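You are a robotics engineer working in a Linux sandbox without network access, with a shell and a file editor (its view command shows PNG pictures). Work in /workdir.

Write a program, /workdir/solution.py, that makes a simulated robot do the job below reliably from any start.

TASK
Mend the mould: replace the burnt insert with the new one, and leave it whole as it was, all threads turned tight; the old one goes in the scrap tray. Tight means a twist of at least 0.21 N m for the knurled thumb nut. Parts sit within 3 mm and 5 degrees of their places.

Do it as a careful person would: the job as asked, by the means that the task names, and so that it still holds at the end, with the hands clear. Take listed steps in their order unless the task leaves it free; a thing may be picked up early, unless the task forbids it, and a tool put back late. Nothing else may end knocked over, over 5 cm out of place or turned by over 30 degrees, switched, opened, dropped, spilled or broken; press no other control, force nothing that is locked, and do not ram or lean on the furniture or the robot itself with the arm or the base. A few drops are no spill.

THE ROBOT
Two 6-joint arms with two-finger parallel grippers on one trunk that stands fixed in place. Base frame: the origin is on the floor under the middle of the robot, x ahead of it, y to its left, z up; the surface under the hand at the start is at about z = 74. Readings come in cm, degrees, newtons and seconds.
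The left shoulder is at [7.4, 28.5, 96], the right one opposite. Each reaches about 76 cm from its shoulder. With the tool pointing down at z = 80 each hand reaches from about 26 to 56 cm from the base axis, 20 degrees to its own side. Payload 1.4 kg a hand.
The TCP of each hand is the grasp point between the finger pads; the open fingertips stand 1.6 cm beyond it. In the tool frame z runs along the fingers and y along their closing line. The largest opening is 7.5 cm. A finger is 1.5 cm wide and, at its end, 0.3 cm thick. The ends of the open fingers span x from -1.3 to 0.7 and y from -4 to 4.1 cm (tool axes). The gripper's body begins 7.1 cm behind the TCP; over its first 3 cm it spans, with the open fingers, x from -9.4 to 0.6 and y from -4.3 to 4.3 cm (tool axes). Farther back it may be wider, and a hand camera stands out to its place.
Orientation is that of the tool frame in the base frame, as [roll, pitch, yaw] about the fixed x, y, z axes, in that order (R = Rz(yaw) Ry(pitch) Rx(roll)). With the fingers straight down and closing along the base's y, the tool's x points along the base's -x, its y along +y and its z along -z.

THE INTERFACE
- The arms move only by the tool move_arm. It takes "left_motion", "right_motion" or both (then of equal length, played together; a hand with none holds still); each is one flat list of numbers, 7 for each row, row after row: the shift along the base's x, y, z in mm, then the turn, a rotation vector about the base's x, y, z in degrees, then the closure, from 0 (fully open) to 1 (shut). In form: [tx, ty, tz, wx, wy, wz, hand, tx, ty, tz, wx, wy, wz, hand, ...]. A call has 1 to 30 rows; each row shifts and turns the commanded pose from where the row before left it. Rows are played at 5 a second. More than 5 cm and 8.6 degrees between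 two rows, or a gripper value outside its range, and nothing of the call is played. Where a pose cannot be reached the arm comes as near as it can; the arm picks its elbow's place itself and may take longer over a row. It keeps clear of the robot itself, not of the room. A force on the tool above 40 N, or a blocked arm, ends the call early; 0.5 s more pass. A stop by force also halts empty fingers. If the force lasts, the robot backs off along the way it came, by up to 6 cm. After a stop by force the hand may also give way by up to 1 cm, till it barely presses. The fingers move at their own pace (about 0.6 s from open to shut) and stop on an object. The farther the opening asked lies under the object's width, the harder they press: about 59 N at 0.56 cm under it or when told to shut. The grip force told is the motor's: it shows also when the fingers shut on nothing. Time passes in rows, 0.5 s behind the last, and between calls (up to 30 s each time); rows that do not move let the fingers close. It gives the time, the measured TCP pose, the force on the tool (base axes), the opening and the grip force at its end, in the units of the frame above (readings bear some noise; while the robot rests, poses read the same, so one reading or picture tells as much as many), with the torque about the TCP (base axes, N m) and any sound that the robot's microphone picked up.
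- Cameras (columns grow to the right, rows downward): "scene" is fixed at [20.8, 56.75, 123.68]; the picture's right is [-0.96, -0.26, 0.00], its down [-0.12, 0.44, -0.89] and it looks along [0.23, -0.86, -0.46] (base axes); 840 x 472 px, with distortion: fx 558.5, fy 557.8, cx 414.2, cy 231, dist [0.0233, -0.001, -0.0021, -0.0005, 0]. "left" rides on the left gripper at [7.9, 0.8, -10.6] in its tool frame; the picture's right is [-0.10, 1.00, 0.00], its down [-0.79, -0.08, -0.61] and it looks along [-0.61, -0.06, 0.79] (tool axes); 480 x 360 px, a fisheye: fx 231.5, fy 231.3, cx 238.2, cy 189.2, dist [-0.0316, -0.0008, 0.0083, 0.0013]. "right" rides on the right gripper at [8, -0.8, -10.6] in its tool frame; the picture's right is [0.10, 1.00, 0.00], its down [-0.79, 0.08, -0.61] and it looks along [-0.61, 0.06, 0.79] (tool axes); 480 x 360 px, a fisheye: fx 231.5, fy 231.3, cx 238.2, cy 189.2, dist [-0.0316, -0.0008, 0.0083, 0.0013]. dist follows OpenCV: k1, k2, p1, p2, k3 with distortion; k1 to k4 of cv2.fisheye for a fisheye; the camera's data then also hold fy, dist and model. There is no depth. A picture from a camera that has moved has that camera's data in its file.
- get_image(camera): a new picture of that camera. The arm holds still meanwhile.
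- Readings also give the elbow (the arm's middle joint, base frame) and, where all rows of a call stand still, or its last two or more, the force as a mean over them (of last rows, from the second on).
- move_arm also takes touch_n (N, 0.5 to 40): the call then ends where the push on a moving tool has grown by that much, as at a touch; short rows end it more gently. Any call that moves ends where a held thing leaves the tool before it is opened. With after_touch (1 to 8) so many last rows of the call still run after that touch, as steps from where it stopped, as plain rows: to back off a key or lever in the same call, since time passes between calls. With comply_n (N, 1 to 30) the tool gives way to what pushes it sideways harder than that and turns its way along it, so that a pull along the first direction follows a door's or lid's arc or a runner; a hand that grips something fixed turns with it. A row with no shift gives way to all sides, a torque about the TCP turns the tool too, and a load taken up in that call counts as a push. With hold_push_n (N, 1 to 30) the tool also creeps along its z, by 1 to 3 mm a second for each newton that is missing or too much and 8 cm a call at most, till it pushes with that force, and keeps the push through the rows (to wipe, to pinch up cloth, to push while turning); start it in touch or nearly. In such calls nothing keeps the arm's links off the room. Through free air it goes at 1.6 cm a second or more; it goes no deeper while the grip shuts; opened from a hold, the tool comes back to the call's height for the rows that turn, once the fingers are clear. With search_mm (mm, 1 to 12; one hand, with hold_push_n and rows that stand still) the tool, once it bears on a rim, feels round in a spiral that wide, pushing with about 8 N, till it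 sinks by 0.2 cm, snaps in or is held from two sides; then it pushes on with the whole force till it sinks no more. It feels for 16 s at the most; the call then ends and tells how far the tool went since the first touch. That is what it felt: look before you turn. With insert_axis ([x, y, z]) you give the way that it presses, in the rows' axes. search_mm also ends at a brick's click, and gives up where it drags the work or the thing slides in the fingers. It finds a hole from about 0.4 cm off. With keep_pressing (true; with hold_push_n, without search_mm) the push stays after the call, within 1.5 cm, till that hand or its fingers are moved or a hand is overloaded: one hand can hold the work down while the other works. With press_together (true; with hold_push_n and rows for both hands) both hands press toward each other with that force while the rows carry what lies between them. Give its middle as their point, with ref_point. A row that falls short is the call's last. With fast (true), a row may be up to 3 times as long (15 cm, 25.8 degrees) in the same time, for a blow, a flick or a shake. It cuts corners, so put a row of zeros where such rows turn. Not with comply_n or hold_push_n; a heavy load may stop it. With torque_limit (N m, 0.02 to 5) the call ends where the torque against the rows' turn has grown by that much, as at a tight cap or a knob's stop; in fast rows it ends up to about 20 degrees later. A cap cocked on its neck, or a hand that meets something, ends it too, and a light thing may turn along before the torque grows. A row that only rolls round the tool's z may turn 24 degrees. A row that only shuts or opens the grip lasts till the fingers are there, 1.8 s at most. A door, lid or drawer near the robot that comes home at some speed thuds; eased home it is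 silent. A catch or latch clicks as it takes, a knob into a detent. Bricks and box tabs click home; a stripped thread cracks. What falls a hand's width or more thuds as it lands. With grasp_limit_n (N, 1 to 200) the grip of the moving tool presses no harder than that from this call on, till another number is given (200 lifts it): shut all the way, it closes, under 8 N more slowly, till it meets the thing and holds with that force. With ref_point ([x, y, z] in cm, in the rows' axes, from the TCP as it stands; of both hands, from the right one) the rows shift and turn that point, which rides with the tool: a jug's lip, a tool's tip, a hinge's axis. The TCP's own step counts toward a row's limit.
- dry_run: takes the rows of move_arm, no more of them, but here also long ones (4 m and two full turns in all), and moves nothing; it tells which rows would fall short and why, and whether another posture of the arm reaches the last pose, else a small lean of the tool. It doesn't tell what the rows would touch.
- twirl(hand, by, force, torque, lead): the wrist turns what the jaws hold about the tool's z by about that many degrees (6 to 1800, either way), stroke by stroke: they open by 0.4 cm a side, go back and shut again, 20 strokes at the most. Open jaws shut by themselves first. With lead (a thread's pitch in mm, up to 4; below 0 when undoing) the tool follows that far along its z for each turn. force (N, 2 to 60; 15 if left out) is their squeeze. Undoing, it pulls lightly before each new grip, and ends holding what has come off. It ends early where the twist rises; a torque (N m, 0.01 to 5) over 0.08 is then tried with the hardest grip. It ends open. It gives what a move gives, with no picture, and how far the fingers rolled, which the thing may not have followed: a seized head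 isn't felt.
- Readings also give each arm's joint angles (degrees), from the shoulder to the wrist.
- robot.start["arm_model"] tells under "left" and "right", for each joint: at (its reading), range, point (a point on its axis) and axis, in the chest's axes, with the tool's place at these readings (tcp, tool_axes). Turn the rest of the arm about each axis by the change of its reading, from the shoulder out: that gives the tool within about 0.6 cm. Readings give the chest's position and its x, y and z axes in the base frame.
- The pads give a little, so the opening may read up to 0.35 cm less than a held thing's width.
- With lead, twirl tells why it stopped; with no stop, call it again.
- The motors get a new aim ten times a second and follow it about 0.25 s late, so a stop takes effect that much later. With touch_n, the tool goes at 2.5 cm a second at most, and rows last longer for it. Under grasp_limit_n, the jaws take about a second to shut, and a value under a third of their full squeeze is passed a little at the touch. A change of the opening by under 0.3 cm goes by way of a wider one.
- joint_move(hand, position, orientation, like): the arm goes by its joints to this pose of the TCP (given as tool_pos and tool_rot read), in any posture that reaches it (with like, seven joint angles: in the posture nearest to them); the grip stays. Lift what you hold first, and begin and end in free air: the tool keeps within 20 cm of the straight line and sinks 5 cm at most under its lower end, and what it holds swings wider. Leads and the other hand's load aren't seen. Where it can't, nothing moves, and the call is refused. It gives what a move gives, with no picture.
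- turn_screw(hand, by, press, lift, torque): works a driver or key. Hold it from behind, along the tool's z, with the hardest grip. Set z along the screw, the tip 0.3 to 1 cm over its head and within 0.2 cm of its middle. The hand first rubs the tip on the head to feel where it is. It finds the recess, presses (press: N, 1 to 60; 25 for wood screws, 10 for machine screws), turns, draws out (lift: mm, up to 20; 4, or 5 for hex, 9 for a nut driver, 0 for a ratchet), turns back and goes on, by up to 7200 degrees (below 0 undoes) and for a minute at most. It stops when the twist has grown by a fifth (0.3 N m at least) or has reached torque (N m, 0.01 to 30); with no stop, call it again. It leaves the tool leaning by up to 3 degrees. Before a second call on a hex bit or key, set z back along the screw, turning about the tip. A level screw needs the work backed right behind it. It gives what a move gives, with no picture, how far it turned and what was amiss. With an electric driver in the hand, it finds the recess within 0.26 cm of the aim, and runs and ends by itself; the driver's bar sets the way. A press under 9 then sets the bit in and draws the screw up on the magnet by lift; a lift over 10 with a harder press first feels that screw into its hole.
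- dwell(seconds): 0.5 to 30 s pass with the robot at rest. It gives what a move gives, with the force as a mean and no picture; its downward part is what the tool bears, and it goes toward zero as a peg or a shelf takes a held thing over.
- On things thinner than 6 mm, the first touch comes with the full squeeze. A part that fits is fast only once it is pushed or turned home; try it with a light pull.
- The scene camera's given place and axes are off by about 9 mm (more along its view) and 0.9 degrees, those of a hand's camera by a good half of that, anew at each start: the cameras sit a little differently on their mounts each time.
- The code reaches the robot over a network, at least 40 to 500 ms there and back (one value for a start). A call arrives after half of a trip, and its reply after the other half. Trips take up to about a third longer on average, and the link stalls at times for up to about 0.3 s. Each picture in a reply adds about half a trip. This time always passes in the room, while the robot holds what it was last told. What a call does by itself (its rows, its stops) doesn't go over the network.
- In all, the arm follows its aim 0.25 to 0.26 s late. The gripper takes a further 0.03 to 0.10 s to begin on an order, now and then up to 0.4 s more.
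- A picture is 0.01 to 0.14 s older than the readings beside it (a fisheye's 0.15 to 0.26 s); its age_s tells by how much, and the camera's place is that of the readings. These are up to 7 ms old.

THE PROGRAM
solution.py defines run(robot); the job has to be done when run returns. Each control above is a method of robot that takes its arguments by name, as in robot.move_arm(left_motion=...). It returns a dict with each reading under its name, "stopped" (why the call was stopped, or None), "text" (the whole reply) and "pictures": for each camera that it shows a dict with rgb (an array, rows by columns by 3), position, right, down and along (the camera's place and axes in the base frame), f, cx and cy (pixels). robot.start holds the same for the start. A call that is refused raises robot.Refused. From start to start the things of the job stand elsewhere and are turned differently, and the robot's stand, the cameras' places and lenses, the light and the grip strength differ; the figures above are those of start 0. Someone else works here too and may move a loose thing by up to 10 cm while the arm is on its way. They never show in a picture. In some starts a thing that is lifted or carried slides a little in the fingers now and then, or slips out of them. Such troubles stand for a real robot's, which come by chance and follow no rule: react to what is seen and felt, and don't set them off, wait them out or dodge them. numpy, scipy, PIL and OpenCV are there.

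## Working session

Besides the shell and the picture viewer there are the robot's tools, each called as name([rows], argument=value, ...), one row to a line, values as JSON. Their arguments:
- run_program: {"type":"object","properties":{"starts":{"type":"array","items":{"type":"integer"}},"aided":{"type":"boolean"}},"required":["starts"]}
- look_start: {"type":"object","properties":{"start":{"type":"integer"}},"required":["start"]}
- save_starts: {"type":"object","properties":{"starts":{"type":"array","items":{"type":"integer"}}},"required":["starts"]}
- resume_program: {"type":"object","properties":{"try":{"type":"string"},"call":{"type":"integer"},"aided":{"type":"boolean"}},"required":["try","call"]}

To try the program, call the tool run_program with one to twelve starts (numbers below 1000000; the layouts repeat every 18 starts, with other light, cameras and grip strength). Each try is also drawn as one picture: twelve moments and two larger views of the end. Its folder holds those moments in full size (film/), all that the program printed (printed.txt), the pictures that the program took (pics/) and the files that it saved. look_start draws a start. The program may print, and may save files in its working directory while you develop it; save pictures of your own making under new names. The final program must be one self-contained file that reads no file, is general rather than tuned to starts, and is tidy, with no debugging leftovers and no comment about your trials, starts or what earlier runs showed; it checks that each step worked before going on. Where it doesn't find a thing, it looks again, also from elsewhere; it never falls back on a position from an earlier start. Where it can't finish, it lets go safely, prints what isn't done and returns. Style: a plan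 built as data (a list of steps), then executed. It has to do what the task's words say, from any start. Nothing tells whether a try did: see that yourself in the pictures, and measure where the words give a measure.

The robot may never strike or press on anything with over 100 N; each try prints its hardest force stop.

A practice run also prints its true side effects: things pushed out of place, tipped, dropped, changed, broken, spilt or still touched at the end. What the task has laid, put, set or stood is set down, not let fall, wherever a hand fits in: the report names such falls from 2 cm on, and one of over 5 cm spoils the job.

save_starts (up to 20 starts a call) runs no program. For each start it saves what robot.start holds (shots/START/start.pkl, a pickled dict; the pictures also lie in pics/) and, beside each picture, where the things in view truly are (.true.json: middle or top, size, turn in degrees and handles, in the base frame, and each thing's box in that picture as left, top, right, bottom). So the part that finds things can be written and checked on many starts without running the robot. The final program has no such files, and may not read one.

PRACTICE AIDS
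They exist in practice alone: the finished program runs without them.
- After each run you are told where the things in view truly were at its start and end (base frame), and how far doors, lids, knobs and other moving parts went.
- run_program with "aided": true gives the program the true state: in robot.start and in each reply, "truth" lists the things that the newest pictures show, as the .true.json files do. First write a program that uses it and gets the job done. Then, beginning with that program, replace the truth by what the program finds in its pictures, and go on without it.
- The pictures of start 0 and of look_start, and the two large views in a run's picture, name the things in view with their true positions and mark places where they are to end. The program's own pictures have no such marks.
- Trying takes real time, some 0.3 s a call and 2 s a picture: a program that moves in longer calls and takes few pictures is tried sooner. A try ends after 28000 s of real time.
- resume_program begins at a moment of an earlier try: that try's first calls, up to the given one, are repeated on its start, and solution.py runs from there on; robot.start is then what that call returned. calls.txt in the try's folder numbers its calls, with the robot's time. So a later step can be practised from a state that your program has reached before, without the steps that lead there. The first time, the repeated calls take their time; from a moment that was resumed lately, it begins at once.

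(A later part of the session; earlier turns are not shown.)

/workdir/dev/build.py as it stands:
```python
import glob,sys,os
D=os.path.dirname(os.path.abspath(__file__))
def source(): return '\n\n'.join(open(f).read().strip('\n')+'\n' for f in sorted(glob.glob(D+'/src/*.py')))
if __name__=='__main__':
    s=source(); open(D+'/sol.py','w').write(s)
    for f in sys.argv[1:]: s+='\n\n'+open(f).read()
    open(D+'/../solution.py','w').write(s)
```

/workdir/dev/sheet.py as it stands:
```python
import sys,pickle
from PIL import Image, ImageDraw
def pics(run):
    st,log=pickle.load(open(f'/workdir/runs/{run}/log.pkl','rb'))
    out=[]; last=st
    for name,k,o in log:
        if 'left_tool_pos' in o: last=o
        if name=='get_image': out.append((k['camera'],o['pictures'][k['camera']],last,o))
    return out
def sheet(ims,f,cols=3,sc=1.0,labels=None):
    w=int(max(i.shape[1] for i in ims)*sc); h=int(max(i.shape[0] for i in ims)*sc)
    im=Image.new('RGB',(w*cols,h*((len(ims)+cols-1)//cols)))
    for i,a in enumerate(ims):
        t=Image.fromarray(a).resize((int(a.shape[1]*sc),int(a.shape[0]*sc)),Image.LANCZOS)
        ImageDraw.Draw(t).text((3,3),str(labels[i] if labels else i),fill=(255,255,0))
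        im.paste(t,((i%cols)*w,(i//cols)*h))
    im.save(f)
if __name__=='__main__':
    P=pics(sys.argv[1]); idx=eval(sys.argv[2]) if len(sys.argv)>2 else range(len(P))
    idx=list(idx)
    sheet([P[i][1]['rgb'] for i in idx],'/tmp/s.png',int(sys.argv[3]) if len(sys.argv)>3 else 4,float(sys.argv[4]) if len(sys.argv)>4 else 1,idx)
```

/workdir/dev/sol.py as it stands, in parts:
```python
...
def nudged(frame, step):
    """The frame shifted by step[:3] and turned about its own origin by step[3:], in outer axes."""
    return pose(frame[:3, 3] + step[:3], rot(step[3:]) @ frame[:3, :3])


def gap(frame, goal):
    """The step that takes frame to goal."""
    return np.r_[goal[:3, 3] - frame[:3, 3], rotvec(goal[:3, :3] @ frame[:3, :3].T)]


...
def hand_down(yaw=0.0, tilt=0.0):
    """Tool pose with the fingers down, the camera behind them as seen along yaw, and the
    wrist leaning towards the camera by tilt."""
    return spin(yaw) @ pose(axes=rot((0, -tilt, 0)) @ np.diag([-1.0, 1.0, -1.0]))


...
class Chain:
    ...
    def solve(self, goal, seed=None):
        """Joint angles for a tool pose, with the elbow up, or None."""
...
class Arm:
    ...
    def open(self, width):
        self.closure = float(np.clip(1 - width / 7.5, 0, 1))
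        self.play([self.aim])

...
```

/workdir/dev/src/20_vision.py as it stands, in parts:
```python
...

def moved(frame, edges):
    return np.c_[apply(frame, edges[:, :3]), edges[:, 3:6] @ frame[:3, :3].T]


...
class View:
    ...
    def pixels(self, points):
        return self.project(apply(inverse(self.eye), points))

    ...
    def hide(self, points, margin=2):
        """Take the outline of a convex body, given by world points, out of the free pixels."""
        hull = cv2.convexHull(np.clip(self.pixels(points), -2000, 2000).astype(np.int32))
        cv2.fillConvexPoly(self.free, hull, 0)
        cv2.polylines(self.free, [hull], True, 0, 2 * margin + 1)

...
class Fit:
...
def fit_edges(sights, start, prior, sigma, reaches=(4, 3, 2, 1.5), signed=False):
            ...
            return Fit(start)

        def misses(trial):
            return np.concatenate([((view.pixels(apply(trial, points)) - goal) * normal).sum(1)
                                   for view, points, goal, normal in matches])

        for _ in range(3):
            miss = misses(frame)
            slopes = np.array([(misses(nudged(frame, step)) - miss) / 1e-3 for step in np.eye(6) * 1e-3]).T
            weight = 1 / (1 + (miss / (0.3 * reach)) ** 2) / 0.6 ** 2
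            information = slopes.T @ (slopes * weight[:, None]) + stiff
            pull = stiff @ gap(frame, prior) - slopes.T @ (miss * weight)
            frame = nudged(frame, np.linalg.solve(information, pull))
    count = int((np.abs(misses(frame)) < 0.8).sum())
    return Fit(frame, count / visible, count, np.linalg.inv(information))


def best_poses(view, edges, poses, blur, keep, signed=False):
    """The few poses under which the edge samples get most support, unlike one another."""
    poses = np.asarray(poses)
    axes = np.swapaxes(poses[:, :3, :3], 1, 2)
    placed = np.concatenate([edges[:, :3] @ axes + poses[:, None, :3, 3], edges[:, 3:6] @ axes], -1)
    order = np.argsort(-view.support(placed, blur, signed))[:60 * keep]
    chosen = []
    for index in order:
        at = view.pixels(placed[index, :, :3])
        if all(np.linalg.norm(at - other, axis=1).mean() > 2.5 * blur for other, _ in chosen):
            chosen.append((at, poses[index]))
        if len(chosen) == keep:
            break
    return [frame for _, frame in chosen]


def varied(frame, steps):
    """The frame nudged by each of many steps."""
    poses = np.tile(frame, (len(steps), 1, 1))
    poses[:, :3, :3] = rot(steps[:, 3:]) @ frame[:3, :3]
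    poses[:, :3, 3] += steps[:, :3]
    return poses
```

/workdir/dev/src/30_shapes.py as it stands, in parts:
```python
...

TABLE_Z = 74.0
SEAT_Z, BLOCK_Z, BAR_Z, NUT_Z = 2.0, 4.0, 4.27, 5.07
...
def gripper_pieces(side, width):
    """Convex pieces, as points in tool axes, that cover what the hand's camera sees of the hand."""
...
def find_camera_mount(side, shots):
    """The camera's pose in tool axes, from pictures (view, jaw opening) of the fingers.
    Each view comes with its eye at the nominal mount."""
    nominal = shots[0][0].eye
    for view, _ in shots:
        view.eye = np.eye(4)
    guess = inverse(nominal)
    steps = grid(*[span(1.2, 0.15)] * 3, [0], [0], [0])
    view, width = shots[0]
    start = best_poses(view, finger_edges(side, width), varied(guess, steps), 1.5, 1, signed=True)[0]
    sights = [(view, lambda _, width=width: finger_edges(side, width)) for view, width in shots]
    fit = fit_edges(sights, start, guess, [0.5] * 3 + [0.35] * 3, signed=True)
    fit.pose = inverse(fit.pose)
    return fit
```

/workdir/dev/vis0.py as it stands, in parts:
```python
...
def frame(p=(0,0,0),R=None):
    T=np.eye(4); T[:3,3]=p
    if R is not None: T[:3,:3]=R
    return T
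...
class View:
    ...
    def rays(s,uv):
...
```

View /tmp/s.png

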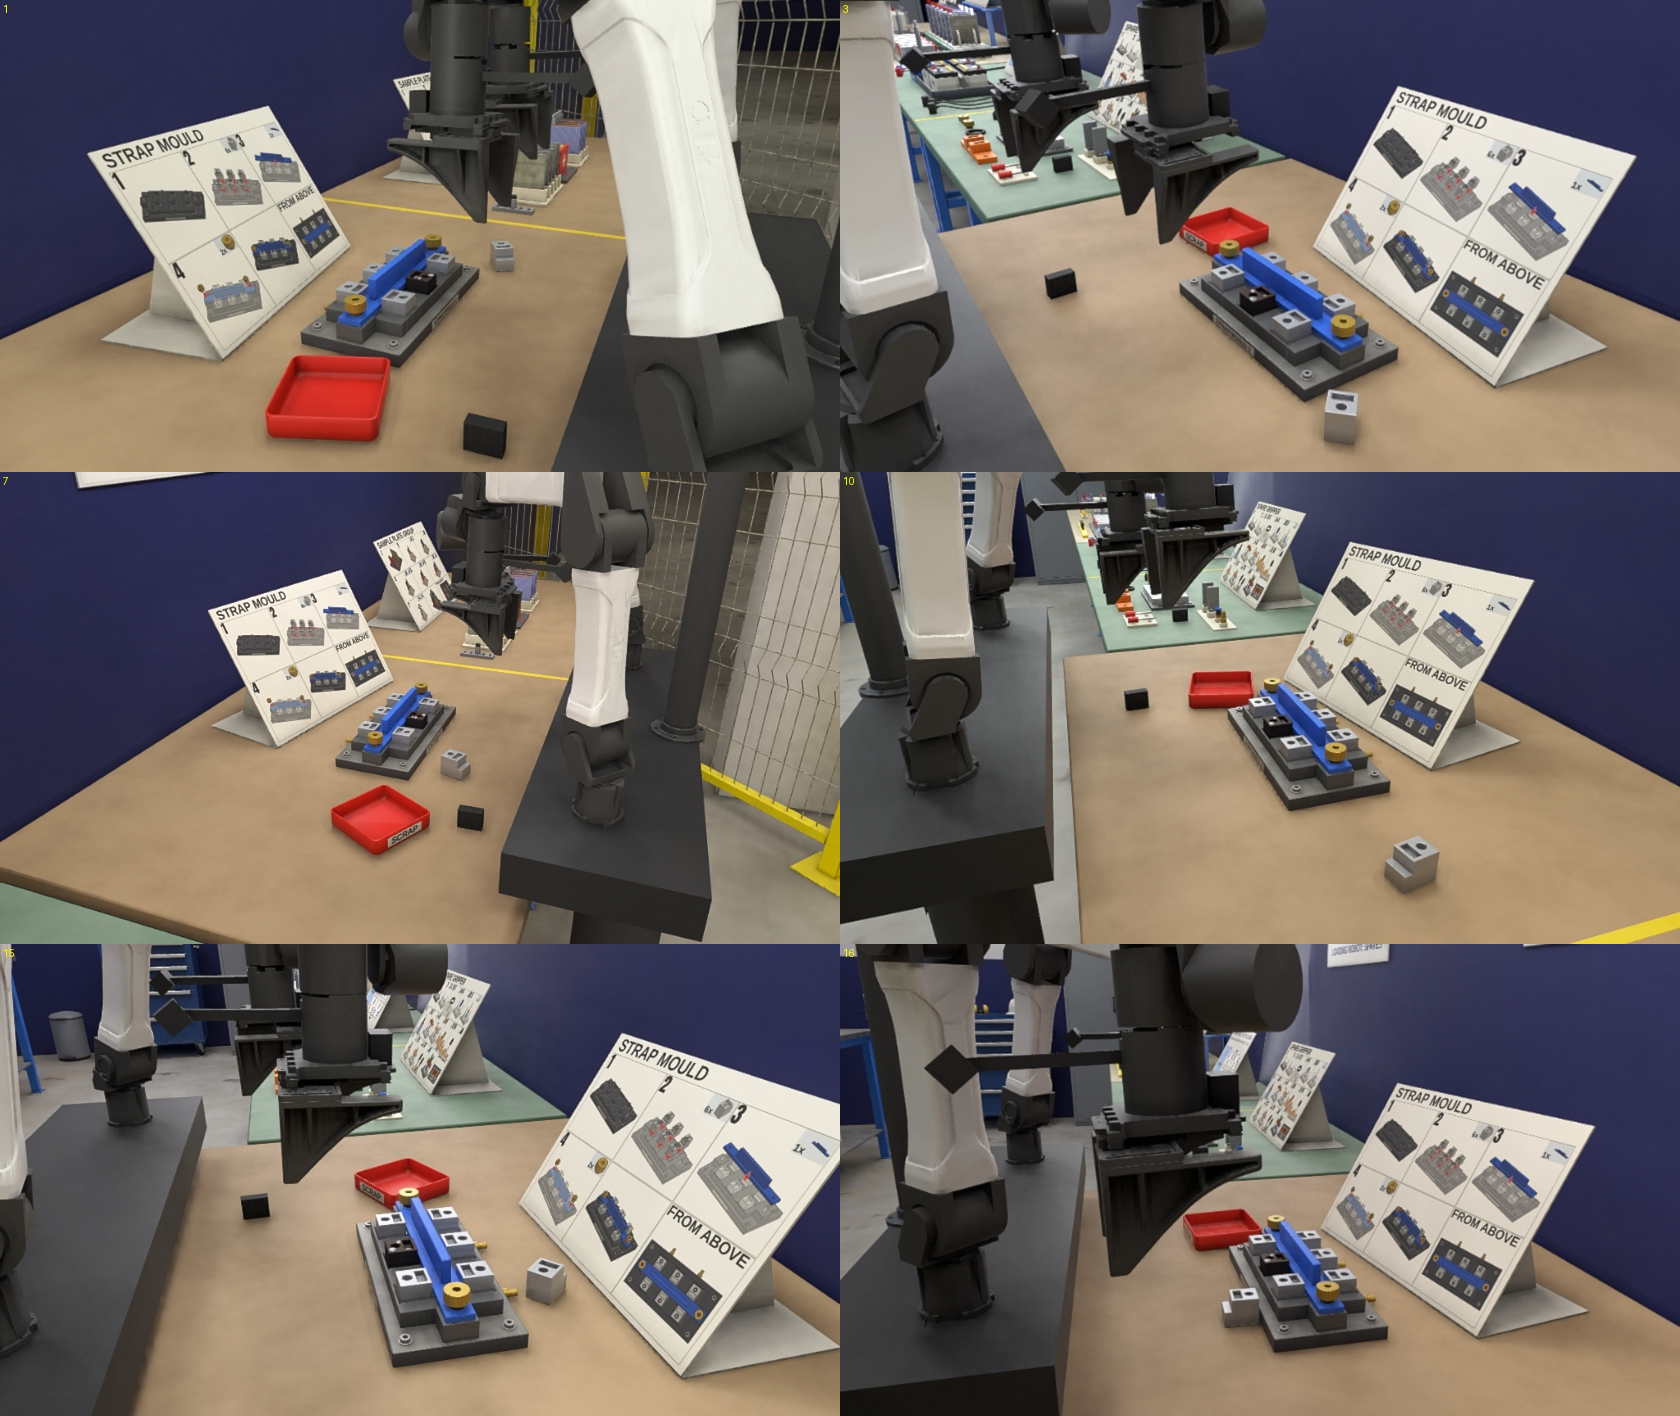

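```bash
cd /workdir/dev; df -h /workdir | tail -1; python3 -c "import scipy,numpy,cv2,sys;print(scipy.__version__,numpy.__version__,cv2.__version__,sys.version)"
cp -r src src_old
python3 - <<'E'
import pickle,numpy as np
from vis0 import View
np.set_printoptions(precision=1,suppress=True)
def ray(s,uv):
    v=View(pickle.load(open(f'/workdir/shots/{s}/start.pkl','rb'))['pictures']['scene']); return v.T[:3,3],v.T[:3,:3]@v.rays(np.array([uv],float))[0]
def tri(rs):
    A=sum(np.eye(3)-np.outer(d,d) for p,d in rs); b=sum((np.eye(3)-np.outer(d,d))@p for p,d in rs); return np.linalg.solve(A,b)
print('stand corner',tri([ray(7,(503,381)),ray(15,(204,154)),ray(10,(209,135))]))
p,d=ray(10,(224,186)); print('table corner',p+d*(74-p[2])/d[2]); p,d=ray(10,(241,470)); print(p+d*(74-p[2])/d[2])
from sheet import pics
for cam,pic,last,o in pics('003_start7'): print(cam,last[cam+'_tool_pos'] if cam!='scene' else '',last[cam+'_tool_rot'] if cam!='scene' else '',last[cam+'_width'] if cam!='scene' else '')
E
```

```text
/dev/vda        252G  1.7G   80G   3% /
1.16.1 2.3.5 4.12.0 3.13.15 (main, Aug  5 2026, 12:25:43) [GCC 15.3.0]
stand corner [15.7 43.5 86.8]
table corner [16.5 49.3 74. ]
[ 17.6 -44.4  74. ]
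right [23.75, -31.98, 87.99] [179.4, -19.6, -179.8] 7.51
right [23.7, -31.99, 87.9] [179.4, -19.9, -179.8] 4.99
right [23.7, -31.98, 87.91] [179.3, -19.9, -179.6] 2.9
right [23.59, -32.0, 87.91] [179.3, -20.1, -179.7] 0.19
right [39.41, -10.0, 92.07] [179.6, 0.2, -179.8] 7.43
right [43.47, -4.08, 86.13] [-180.0, 9.7, -160.5] 7.43
right [45.41, -13.69, 85.5] [-179.6, 19.7, -179.2] 7.43
right [45.7, -14.11, 86.29] [-179.9, 20.4, -130.6] 7.43
right [45.5, -14.09, 86.25] [179.2, 20.4, 140.2] 7.43
right [45.4, -13.88, 85.83] [-179.4, 0.4, 180.0] 7.43
right [47.63, -6.06, 88.14] [-179.8, -0.5, -90.3] 7.43
left [24.22, 31.75, 88.29] [-179.3, -19.8, 179.9] 7.49
left [24.23, 31.8, 88.26] [-179.5, -19.7, 179.9] 4.98
left [24.23, 31.8, 88.26] [-179.4, -19.7, 179.9] 2.92
left [24.23, 31.79, 88.26] [-179.7, -19.8, -179.9] 0.2
left [35.14, 18.1, 92.3] [180.0, 0.1, 150.1] 7.45
left [39.61, 11.81, 87.01] [-180.0, 20.1, 149.4] 7.45
left [41.5, 11.93, 86.92] [179.7, 20.0, 110.2] 7.45
left [41.54, 12.26, 87.09] [-179.6, 20.2, -170.1] 7.45
```

```bash
cd /workdir/dev; cat > src/10_geometry.py <<'E'
"""Mend the strap mould: change its burnt insert for the spare and close it up again.

The cameras on the hands find the parts by their colours and outlines. The mould, which is fixed,
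serves as the reference that corrects the arms' readings. Units are cm, degrees and N m.
"""
import itertools
from collections import namedtuple

import cv2
import numpy as np
from scipy.spatial.transform import Rotation

# ---------------------------------------------------------------- geometry
# A pose is a 4 x 4 matrix, a step is a shift and a rotation vector. Most helpers take stacks.

RAD = np.pi / 180


def rot(vector):
    vector = np.asarray(vector, float)
    return Rotation.from_rotvec(vector.reshape(-1, 3), degrees=True).as_matrix().reshape(vector.shape + (3,))


def rotvec(matrix):
    return Rotation.from_matrix(matrix.reshape(-1, 3, 3)).as_rotvec(degrees=True).reshape(matrix.shape[:-1])


def flipped(matrix):
    return np.swapaxes(matrix, -1, -2)


def pose(place=(0, 0, 0), axes=np.eye(3)):
    place = np.asarray(place, float)
    result = np.zeros(np.broadcast_shapes(place.shape[:-1], axes.shape[:-2]) + (4, 4))
    result[..., :3, :3], result[..., :3, 3], result[..., 3, 3] = axes, place, 1
    return result


def shift(x=0.0, y=0.0, z=0.0):
    return pose(np.stack(np.broadcast_arrays(x, y, z), -1))


def turn(axis, degrees):
    return pose(axes=rot(np.multiply.outer(degrees, np.eye(3)[axis])))


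def spin(degrees):
    return turn(2, degrees)


def inverse(frame):
    axes = flipped(frame[..., :3, :3])
    return pose(-(axes @ frame[..., :3, 3:])[..., 0], axes)


def apply(frame, points):
    moved_points = np.atleast_2d(points) @ flipped(frame[..., :3, :3]) + frame[..., None, :3, 3]
    return moved_points if np.ndim(points) > 1 else moved_points[..., 0, :]


def nudged(frame, step):
    """The frame shifted by step[:3] and turned about its own origin by step[3:], in outer axes."""
    step = np.asarray(step, float)
    return pose(frame[..., :3, 3] + step[..., :3], rot(step[..., 3:]) @ frame[..., :3, :3])


def gap(frame, goal):
    """The step that takes frame to goal."""
    return np.concatenate([goal[..., :3, 3] - frame[..., :3, 3],
                           rotvec(goal[..., :3, :3] @ flipped(frame[..., :3, :3]))], -1)


def heading(frame):
    """The direction of a frame, by its y axis."""
    return np.degrees(np.arctan2(-frame[..., 0, 1], frame[..., 1, 1]))


def lean(frame):
    return np.degrees(np.arccos(np.clip(frame[..., 2, 2], -1, 1)))


def wrap(degrees):
    return (degrees + 180) % 360 - 180


def norm(vector):
    return np.linalg.norm(vector, axis=-1)


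def grid(*axes):
    return np.array(list(itertools.product(*axes)), float)


def span(half, step):
    count = int(round(half / step))
    return np.arange(-count, count + 1) * step


def combined(first, second):
    """Every pose of the first stack times every pose of the second."""
    return (np.reshape(first, (-1, 1, 4, 4)) @ np.reshape(second, (1, -1, 4, 4))).reshape(-1, 4, 4)


def hand_down(yaw=0.0, tilt=0.0):
    """Tool pose with the fingers down, the camera behind them as seen along yaw, and the
    wrist leaning towards the camera by tilt."""
    return spin(yaw) @ turn(1, -np.asarray(tilt, float)) @ np.diag([-1.0, 1.0, -1.0, 1.0])
E
cat > src/40_arm.py <<'E'
# ---------------------------------------------------------------- the arms


class Trouble(Exception):
    """A step did not work out."""


class Link:
    """The robot and its latest readings."""

    def __init__(self, robot):
        self.robot, self.reply = robot, robot.start

    def call(self, control, **arguments):
        try:
            reply = getattr(self.robot, control)(**arguments)
        except self.robot.Refused as refusal:
            raise Trouble(f"{control} was refused: {refusal}") from refusal
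        if "left_tool_pos" in reply:
            self.reply = reply
        return reply

    def view(self, camera):
        return View(self.call("get_image", camera=camera)["pictures"][camera])


class Chain:
    """An arm's kinematics as its motors tell them."""

    def __init__(self, start, side):
        model = start["arm_model"][side]
        chest = pose(start["chest position"], np.array(start["chest axes"]).T)
        self.used = [i for i, axis in enumerate(model["axis"]) if norm(axis) > 0.5]
        self.zero = np.array(model["at"])[self.used]
        self.low, self.high = np.array(model["range"])[self.used].T
        self.points = apply(chest, np.array(model["point"])[self.used])
        self.axes = np.array([chest[:3, :3] @ model["axis"][i] / norm(model["axis"][i]) for i in self.used])
        self.tool = chest @ pose(model["tcp"], Rotation.from_matrix(np.array(model["tool_axes"]).T).as_matrix())

    def forward(self, joints):
        """The tool's pose, and its change per degree of each joint."""
        turns = rot(self.axes * (joints - self.zero)[..., None])
        links = pose(self.points - (turns @ self.points[..., None])[..., 0], turns)
        frames = np.stack(list(itertools.accumulate(np.moveaxis(links, -3, 0), np.matmul)), -3)
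        axes = (frames[..., :3, :3] @ self.axes[..., None])[..., 0]
        points = (frames[..., :3, :3] @ self.points[..., None])[..., 0] + frames[..., :3, 3]
        tool = frames[..., -1, :, :] @ self.tool
        return tool, flipped(np.concatenate([np.cross(axes, tool[..., None, :3, 3] - points) * RAD, axes], -1))

    def bearing(self, frame):
        """The direction from the shoulder to a frame's origin."""
        return np.degrees(np.arctan2(frame[..., 1, 3] - self.points[0, 1], frame[..., 0, 3] - self.points[0, 0]))

    def roll(self, frame):
        return wrap(heading(frame) - self.bearing(frame))

    def solve(self, goals, seeds=None):
        """Joint angles for a stack of tool poses, and the degrees that each leaves to the nearest
        joint limit or, at half weight, to the stretched elbow (below 0 if out of reach)."""
        if seeds is None:
            seeds = np.tile([0.0, 45, 70, 55, 90, 0], (len(goals), 1))
            seeds[:, 0], seeds[:, 5] = self.bearing(goals), -self.roll(goals)
        joints, weight = np.clip(seeds, self.low, self.high), np.array([1, 1, 1, 0.3, 0.3, 0.3])
        open_ones = np.arange(len(goals))
        for _ in range(12):
            tools, slopes = self.forward(joints[open_ones])
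            miss = gap(tools, goals[open_ones]) * weight
            off = norm(miss) > 0.02
            open_ones, miss, slopes = open_ones[off], miss[off], slopes[off] * weight[:, None]
            if not off.any():
                break
            step = np.linalg.solve(flipped(slopes) @ slopes + 1e-4 * np.eye(6), flipped(slopes) @ miss[..., None])
            step = step[..., 0] * np.minimum(1, 25 / np.abs(step).max(1))
            joints[open_ones] = np.clip(joints[open_ones] + step, self.low, self.high)
        slack = np.minimum(np.minimum(joints - self.low, self.high - joints).min(1), (joints[:, 2] - 18) / 2)
        slack[open_ones] = -99
        return joints, slack


class Misreading:
    """How far the tool truly lies from its reading: a Gaussian process over the arm's postures,
    learnt from sightings of the mould."""

    SMOOTH = np.diag([0.15] * 3 + [0.25] * 3) ** 2
    PLAY = np.diag([0.08, 0.14, 0.06, 0.15, 0.15, 0.2]) ** 2

    def __init__(self, chain):
        self.chain, self.seen = chain, []
        self.tilting = np.linalg.inv(chain.forward(np.array([0, 35, 80, 60, 90, 0]))[1])[:, 3:]
        self.postures = self.weights = self.trend = None

    def features(self, joints):
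        """The errors that offset joints, a tilted wrist, a misplaced arm or a bent hand would give."""
        tools, slopes = self.chain.forward(joints)
        in_tool = np.zeros_like(slopes)
        in_tool[:, :3, :3], in_tool[:, 3:, 3:] = 0.1 * tools[:, :3, :3], 0.3 * tools[:, :3, :3]
        fixed = np.broadcast_to(np.diag([0.8] * 3 + [1.5] * 3), slopes.shape)
        return np.concatenate([slopes * 0.7, slopes @ self.tilting * 2.0, fixed, in_tool], -1)

    def likeness(self, joints, scale):
        return np.exp(-(norm(joints[:, None] - self.postures) / scale) ** 2)

    def learn(self, joints, error, spread):
        self.seen = [entry for entry in self.seen if norm(entry[0] - joints) > 5][-50:] + [(joints, error, spread)]
        self.postures = np.array([entry[0] for entry in self.seen])
        features = self.features(self.postures).reshape(6 * len(self.seen), -1)
        matrix = features @ features.T + np.kron(self.likeness(self.postures, 40), self.SMOOTH)
        for i, entry in enumerate(self.seen):
            matrix[6 * i:6 * i + 6, 6 * i:6 * i + 6] += entry[2] + self.PLAY
        weights = np.linalg.solve(matrix, np.concatenate([entry[1] for entry in self.seen]))
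        self.weights, self.trend = weights.reshape(-1, 6), features.T @ weights

    def at(self, joints):
        if not self.seen:
            return np.zeros_like(joints)
        play = self.likeness(joints, 25)[:, -1:] * (self.PLAY @ self.weights[-1])
        return self.features(joints) @ self.trend + self.likeness(joints, 40) @ self.weights @ self.SMOOTH + play


def circling(radius, rows, per_turn):
    """Level steps on a spiral that winds in from radius to nothing."""
    angle, size = np.arange(rows + 1) * 2 * np.pi / per_turn, np.linspace(radius, 0, rows + 1)
    return np.c_[size * np.cos(angle), size * np.sin(angle), np.zeros((rows + 1, 4))]


class Arm:
    """One arm, moved in true poses. aim is its commanded pose, and lead is how far that must lie
    beyond a wanted reading to make up for the sag. load is the thing in its hand, and hold that
    thing's pose in tool axes."""

    def __init__(self, link, side):
        self.link, self.side = link, side
        self.outward = 1 if side == "left" else -1
        self.chain = Chain(link.robot.start, side)
        self.misreading = Misreading(self.chain)
        self.mount = inverse(self.reading) @ View(link.robot.start["pictures"][side]).eye
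        self.aim, self.lead = self.reading, np.zeros(6)
        self.opening = min(self.width, FULL_OPENING)
        self.load = self.hold = None

    def read(self, name):
        return np.array(self.link.reply[f"{self.side}_{name}"], float)

    @property
    def reading(self):
        return pose(self.read("tool_pos"), Rotation.from_euler("xyz", self.read("tool_rot"), degrees=True).as_matrix())

    @property
    def joints(self):
        return self.read("joint angles")[self.chain.used]

    @property
    def width(self):
        return float(self.read("width"))

    @property
    def tool(self):
        return nudged(self.reading, self.misreading.at(self.joints[None])[0])

    def slack(self, goals):
        joints = self.chain.solve(goals)[0]
        return self.chain.solve(nudged(goals, -self.misreading.at(joints)), joints)[1]

    def aims(self, goals):
        """The commands that bring the tool to true poses."""
        goals = np.reshape(goals, (-1, 4, 4))
        joints = self.chain.solve(goals)[0]
        joints = self.chain.solve(nudged(goals, -self.misreading.at(joints)), joints)[0]
        return nudged(nudged(goals, -self.misreading.at(joints)), self.lead)

    def view(self):
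        """A picture from the hand's camera, placed in the world, with the gripper masked out."""
        view, tool = self.link.view(self.side), self.tool
        view.eye = tool @ self.mount
        for piece in gripper_pieces(self.side, self.width):
            view.hide(apply(tool, piece), 1)
        return view

    def calibrate(self):
        """Find the camera's place on the hand from the outline of the fingers."""
        shots = []
        for width in (3.0, FULL_OPENING):
            self.grip(width)
            view = self.link.view(self.side)
            view.eye = inverse(self.reading) @ view.eye
            shots.insert(0, (view, self.width))
        fit = find_camera_mount(self.side, shots)
        if fit.share > 0.7:
            self.mount = fit.pose
        return fit.share > 0.7

    def play(self, aims, pace=3.0, twist=8.0, **options):
        """Command the aims one after the other, in rows of at most pace cm and twist degrees.
        Tells why the arm stopped early, or None."""
        rows, closure = [], 1 - self.opening / FULL_OPENING
        for aim in aims:
            step = gap(self.aim, aim)
            count = int(np.ceil(max(norm(step[:3]) / pace, norm(step[3:]) / twist, 1)))
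            rows += [np.r_[step[:3] * 10 / count, step[3:] / count, closure]] * count
            self.aim = aim
        for first in range(0, len(rows), 30):
            motion = {f"{self.side}_motion": np.concatenate(rows[first:first + 30]).tolist()}
            stopped = self.link.call("move_arm", **motion, **options)["stopped"]
            if stopped:
                self.aim = self.reading
                return stopped
        return None

    def follow(self, goals, pace=3.0):
        """Move through true poses where nothing should be in the way."""
        stopped = self.play(self.aims(goals), pace)
        if stopped:
            raise Trouble(f"the {self.side} arm was {stopped}")

    def settle(self, goal, within=0.1, tries=3):
        """Come to a true pose in free air. Small circles shake the joints loose from their friction."""
        for _ in range(tries):
            self.play(nudged(self.aims(goal)[0], circling(0.45, 10, 4)), 1.5)
            miss = gap(self.tool, goal)
            limit = np.array([0.7, 0.7, 1.5, 1.5, 1.5, 1.5])
            self.lead = np.clip(self.lead + 0.8 * miss, -limit, limit)
            if norm(miss[:2]) < within and abs(miss[2]) < 2 * within and norm(miss[3:]) < 5 * within:
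                break

    def grip(self, width):
        self.opening = float(np.clip(width, 0, FULL_OPENING))
        self.play([self.aim])
E
python3 - <<'E'
import re
s=open('src/20_vision.py').read()
s=s.replace('''def moved(frame, edges):
    return np.c_[apply(frame, edges[:, :3]), edges[:, 3:6] @ frame[:3, :3].T]''','''def moved(frame, edges):
    return np.concatenate([apply(frame, edges[:, :3]), edges[:, 3:6] @ flipped(frame[..., :3, :3])], -1)''')
i=s.index('def best_poses'); s=s[:i]+'''def best_poses(view, edges, poses, blur, keep, signed=False):
    """The few poses under which the edge samples get most support, unlike one another,
    each with that support."""
    placed = moved(poses, edges)
    support, chosen = view.support(placed, blur, signed), []
    for index in np.argsort(-support)[:60 * keep]:
        at = view.pixels(placed[index, :, :3])
        if all(norm(at - other).mean() > 2.5 * blur for other, _ in chosen):
            chosen.append((at, index))
        if len(chosen) == keep:
            break
    return [(support[index], poses[index]) for _, index in chosen]
'''
s=s.replace("slopes = np.array([(misses(nudged(frame, step)) - miss) / 1e-3 for step in np.eye(6) * 1e-3]).T","slopes = np.array([(misses(trial) - miss) / 1e-3 for trial in nudged(frame, np.eye(6) * 1e-3)]).T")
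open('src/20_vision.py','w').write(s)
s=open('src/30_shapes.py').read()
s=s.replace("varied(guess, steps), 1.5, 1, signed=True)[0]","nudged(guess, steps), 1.5, 1, signed=True)[0][1]").replace("TABLE_Z = 74.0","TABLE_Z, FULL_OPENING = 74.0, 7.5")
open('src/30_shapes.py','w').write(s)
E
cat > t1.py <<'E'
import build,pickle,sys,time; exec(build.source())
from sheet import pics,sheet
np.set_printoptions(precision=2,suppress=True,linewidth=200)
st=pickle.load(open('/workdir/shots/0/start.pkl','rb')); ch=Chain(st,'right')
rng=np.random.default_rng(0); G=shift(rng.uniform(25,62,3000),rng.uniform(-50,20,3000),rng.uniform(76,95,3000))@hand_down(rng.uniform(-180,180,3000),rng.uniform(-20,50,3000))
t=time.time(); q,s=ch.solve(G); print(time.time()-t,(s>0).mean()); q2,s2=ch.solve(G,q); print((s2>0).mean())
t=time.time(); ch.solve(G[s>0][:1]); print(time.time()-t)
# colour stats
for run in (0,1,2,3,6,7,8,9,11,13):
  P=pics(f'003_start{run}'); out=[]
  for i in (4,15):
    rgb=cv2.GaussianBlur(P[i][1]['rgb'].astype(np.float32),(0,0),1)+4
    u,v,l=np.log(rgb[...,0]/rgb[...,1]),np.log(rgb[...,2]/rgb[...,1]),np.log(rgb[...,1])
    m=(u>.03)&(u<.45)&(v<-.06)&(v>-.5)&(l>4.2)
    out.append(np.r_[m.mean(),np.percentile(u[m],[2,50,98]),np.percentile(v[m],[2,50,98]),np.percentile(l[m],[2,50,98])])
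  print(run,*out)
ims=[]
for run,i in ((0,4),(3,15),(7,4),(13,15)):
    rgb=pics(f'003_start{run}')[i][1]['rgb']; f=cv2.GaussianBlur(rgb.astype(np.float32),(0,0),1)+4
    u,v,l=np.log(f[...,0]/f[...,1]),np.log(f[...,2]/f[...,1]),np.log(f[...,1]); m=(u>.03)&(u<.45)&(v<-.06)&(v>-.5)&(l>4.2)
    import matplotlib.cm as cm
    ims+=[rgb]+[(cm.nipy_spectral(np.clip((a-np.median(a[m]))/1.0+.5,0,1))[...,:3]*255).astype(np.uint8) for a in(u,v)]
sheet(ims,'/tmp/s.png',3,.9)
E
python3 t1.py
```

```text
0.2540616989135742 0.443
0.443
0.0017192363739013672
0 [ 0.46  0.09  0.17  0.19 -0.24 -0.21 -0.09  4.49  4.88  5.02] [ 0.49  0.08  0.13  0.17 -0.23 -0.21 -0.13  4.58  5.07  5.16]
1 [ 0.49  0.08  0.12  0.14 -0.23 -0.2  -0.13  4.58  4.97  5.12] [ 0.56  0.04  0.16  0.19 -0.27 -0.25 -0.08  4.35  5.05  5.29]
2 [ 0.51  0.04  0.16  0.18 -0.25 -0.22 -0.07  4.62  5.2   5.38] [ 0.53  0.04  0.16  0.19 -0.26 -0.23 -0.07  4.47  4.94  5.15]
3 [ 0.46  0.07  0.14  0.16 -0.25 -0.22 -0.1   4.57  5.    5.09] [ 0.54  0.04  0.16  0.18 -0.24 -0.22 -0.07  4.54  5.01  5.14]
6 [ 0.52  0.05  0.17  0.19 -0.25 -0.22 -0.06  4.54  5.01  5.33] [ 0.49  0.05  0.13  0.16 -0.23 -0.21 -0.11  4.6   5.07  5.17]
7 [ 0.52  0.03  0.15  0.17 -0.25 -0.22 -0.07  4.47  4.9   5.24] [ 0.52  0.06  0.19  0.22 -0.28 -0.26 -0.08  4.37  4.86  5.28]
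8 [ 0.54  0.04  0.18  0.19 -0.28 -0.25 -0.07  4.53  5.12  5.49] [ 0.56  0.04  0.17  0.19 -0.26 -0.24 -0.07  4.49  5.07  5.39]
9 [ 0.55  0.04  0.17  0.19 -0.29 -0.25 -0.07  4.54  5.09  5.47] [ 0.57  0.08  0.22  0.25 -0.31 -0.29 -0.07  4.35  4.99  5.33]
11 [ 0.54  0.05  0.19  0.21 -0.28 -0.25 -0.07  4.56  5.07  5.43] [ 0.56  0.06  0.19  0.21 -0.27 -0.24 -0.07  4.53  5.    5.3 ]
13 [ 0.53  0.05  0.18  0.2  -0.26 -0.24 -0.07  4.65  5.11  5.39] [ 0.57  0.1   0.24  0.27 -0.29 -0.27 -0.07  4.39  5.21  5.32]Traceback (most recent call last):
  File "/workdir/dev/t1.py", line 21, in <module>
    import matplotlib.cm as cm
ModuleNotFoundError: No module named 'matplotlib'
```

```bash
cd /workdir/dev; cat > t1.py <<'E'
import build,pickle,sys,time; exec(build.source())
from sheet import pics,sheet
ims=[]
for run,i in ((0,4),(3,15),(7,4),(13,15)):
    rgb=pics(f'003_start{run}')[i][1]['rgb']; f=cv2.GaussianBlur(rgb.astype(np.float32),(0,0),1)+4
    u,v,l=np.log(f[...,0]/f[...,1]),np.log(f[...,2]/f[...,1]),np.log(f[...,1]); m=(u>.03)&(u<.45)&(v<-.06)&(v>-.5)&(l>4.2)
    u,v,l=[a-np.median(a[m]) for a in (u,v,l)]
    out=np.zeros_like(rgb)
    out[(abs(u)<.07)&(abs(v)<.08)&(l>-.8)]=(120,90,60)
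    out[(u<-.08)&(u>-.35)&(v>.12)&(v<.45)&(l>-.9)]=(200,200,200)
    out[(u<-.08)&(u>-.35)&(v>.12)&(v<.45)&(l>-.9)&(l<-.25)]=(120,120,120)
    out[u>.6]=(255,0,0); out[(v>.55)&(u<-.35)]=(0,0,255); out[(v<-.15)&(u<.3)]=(255,200,0); out[(l<-.9)&(u<.6)&(v<.55)]=(0,120,0)
    ims+=[rgb,out]
sheet(ims,'/tmp/s.png',4,1)
E
python3 t1.py
```

```text
(no output)
```

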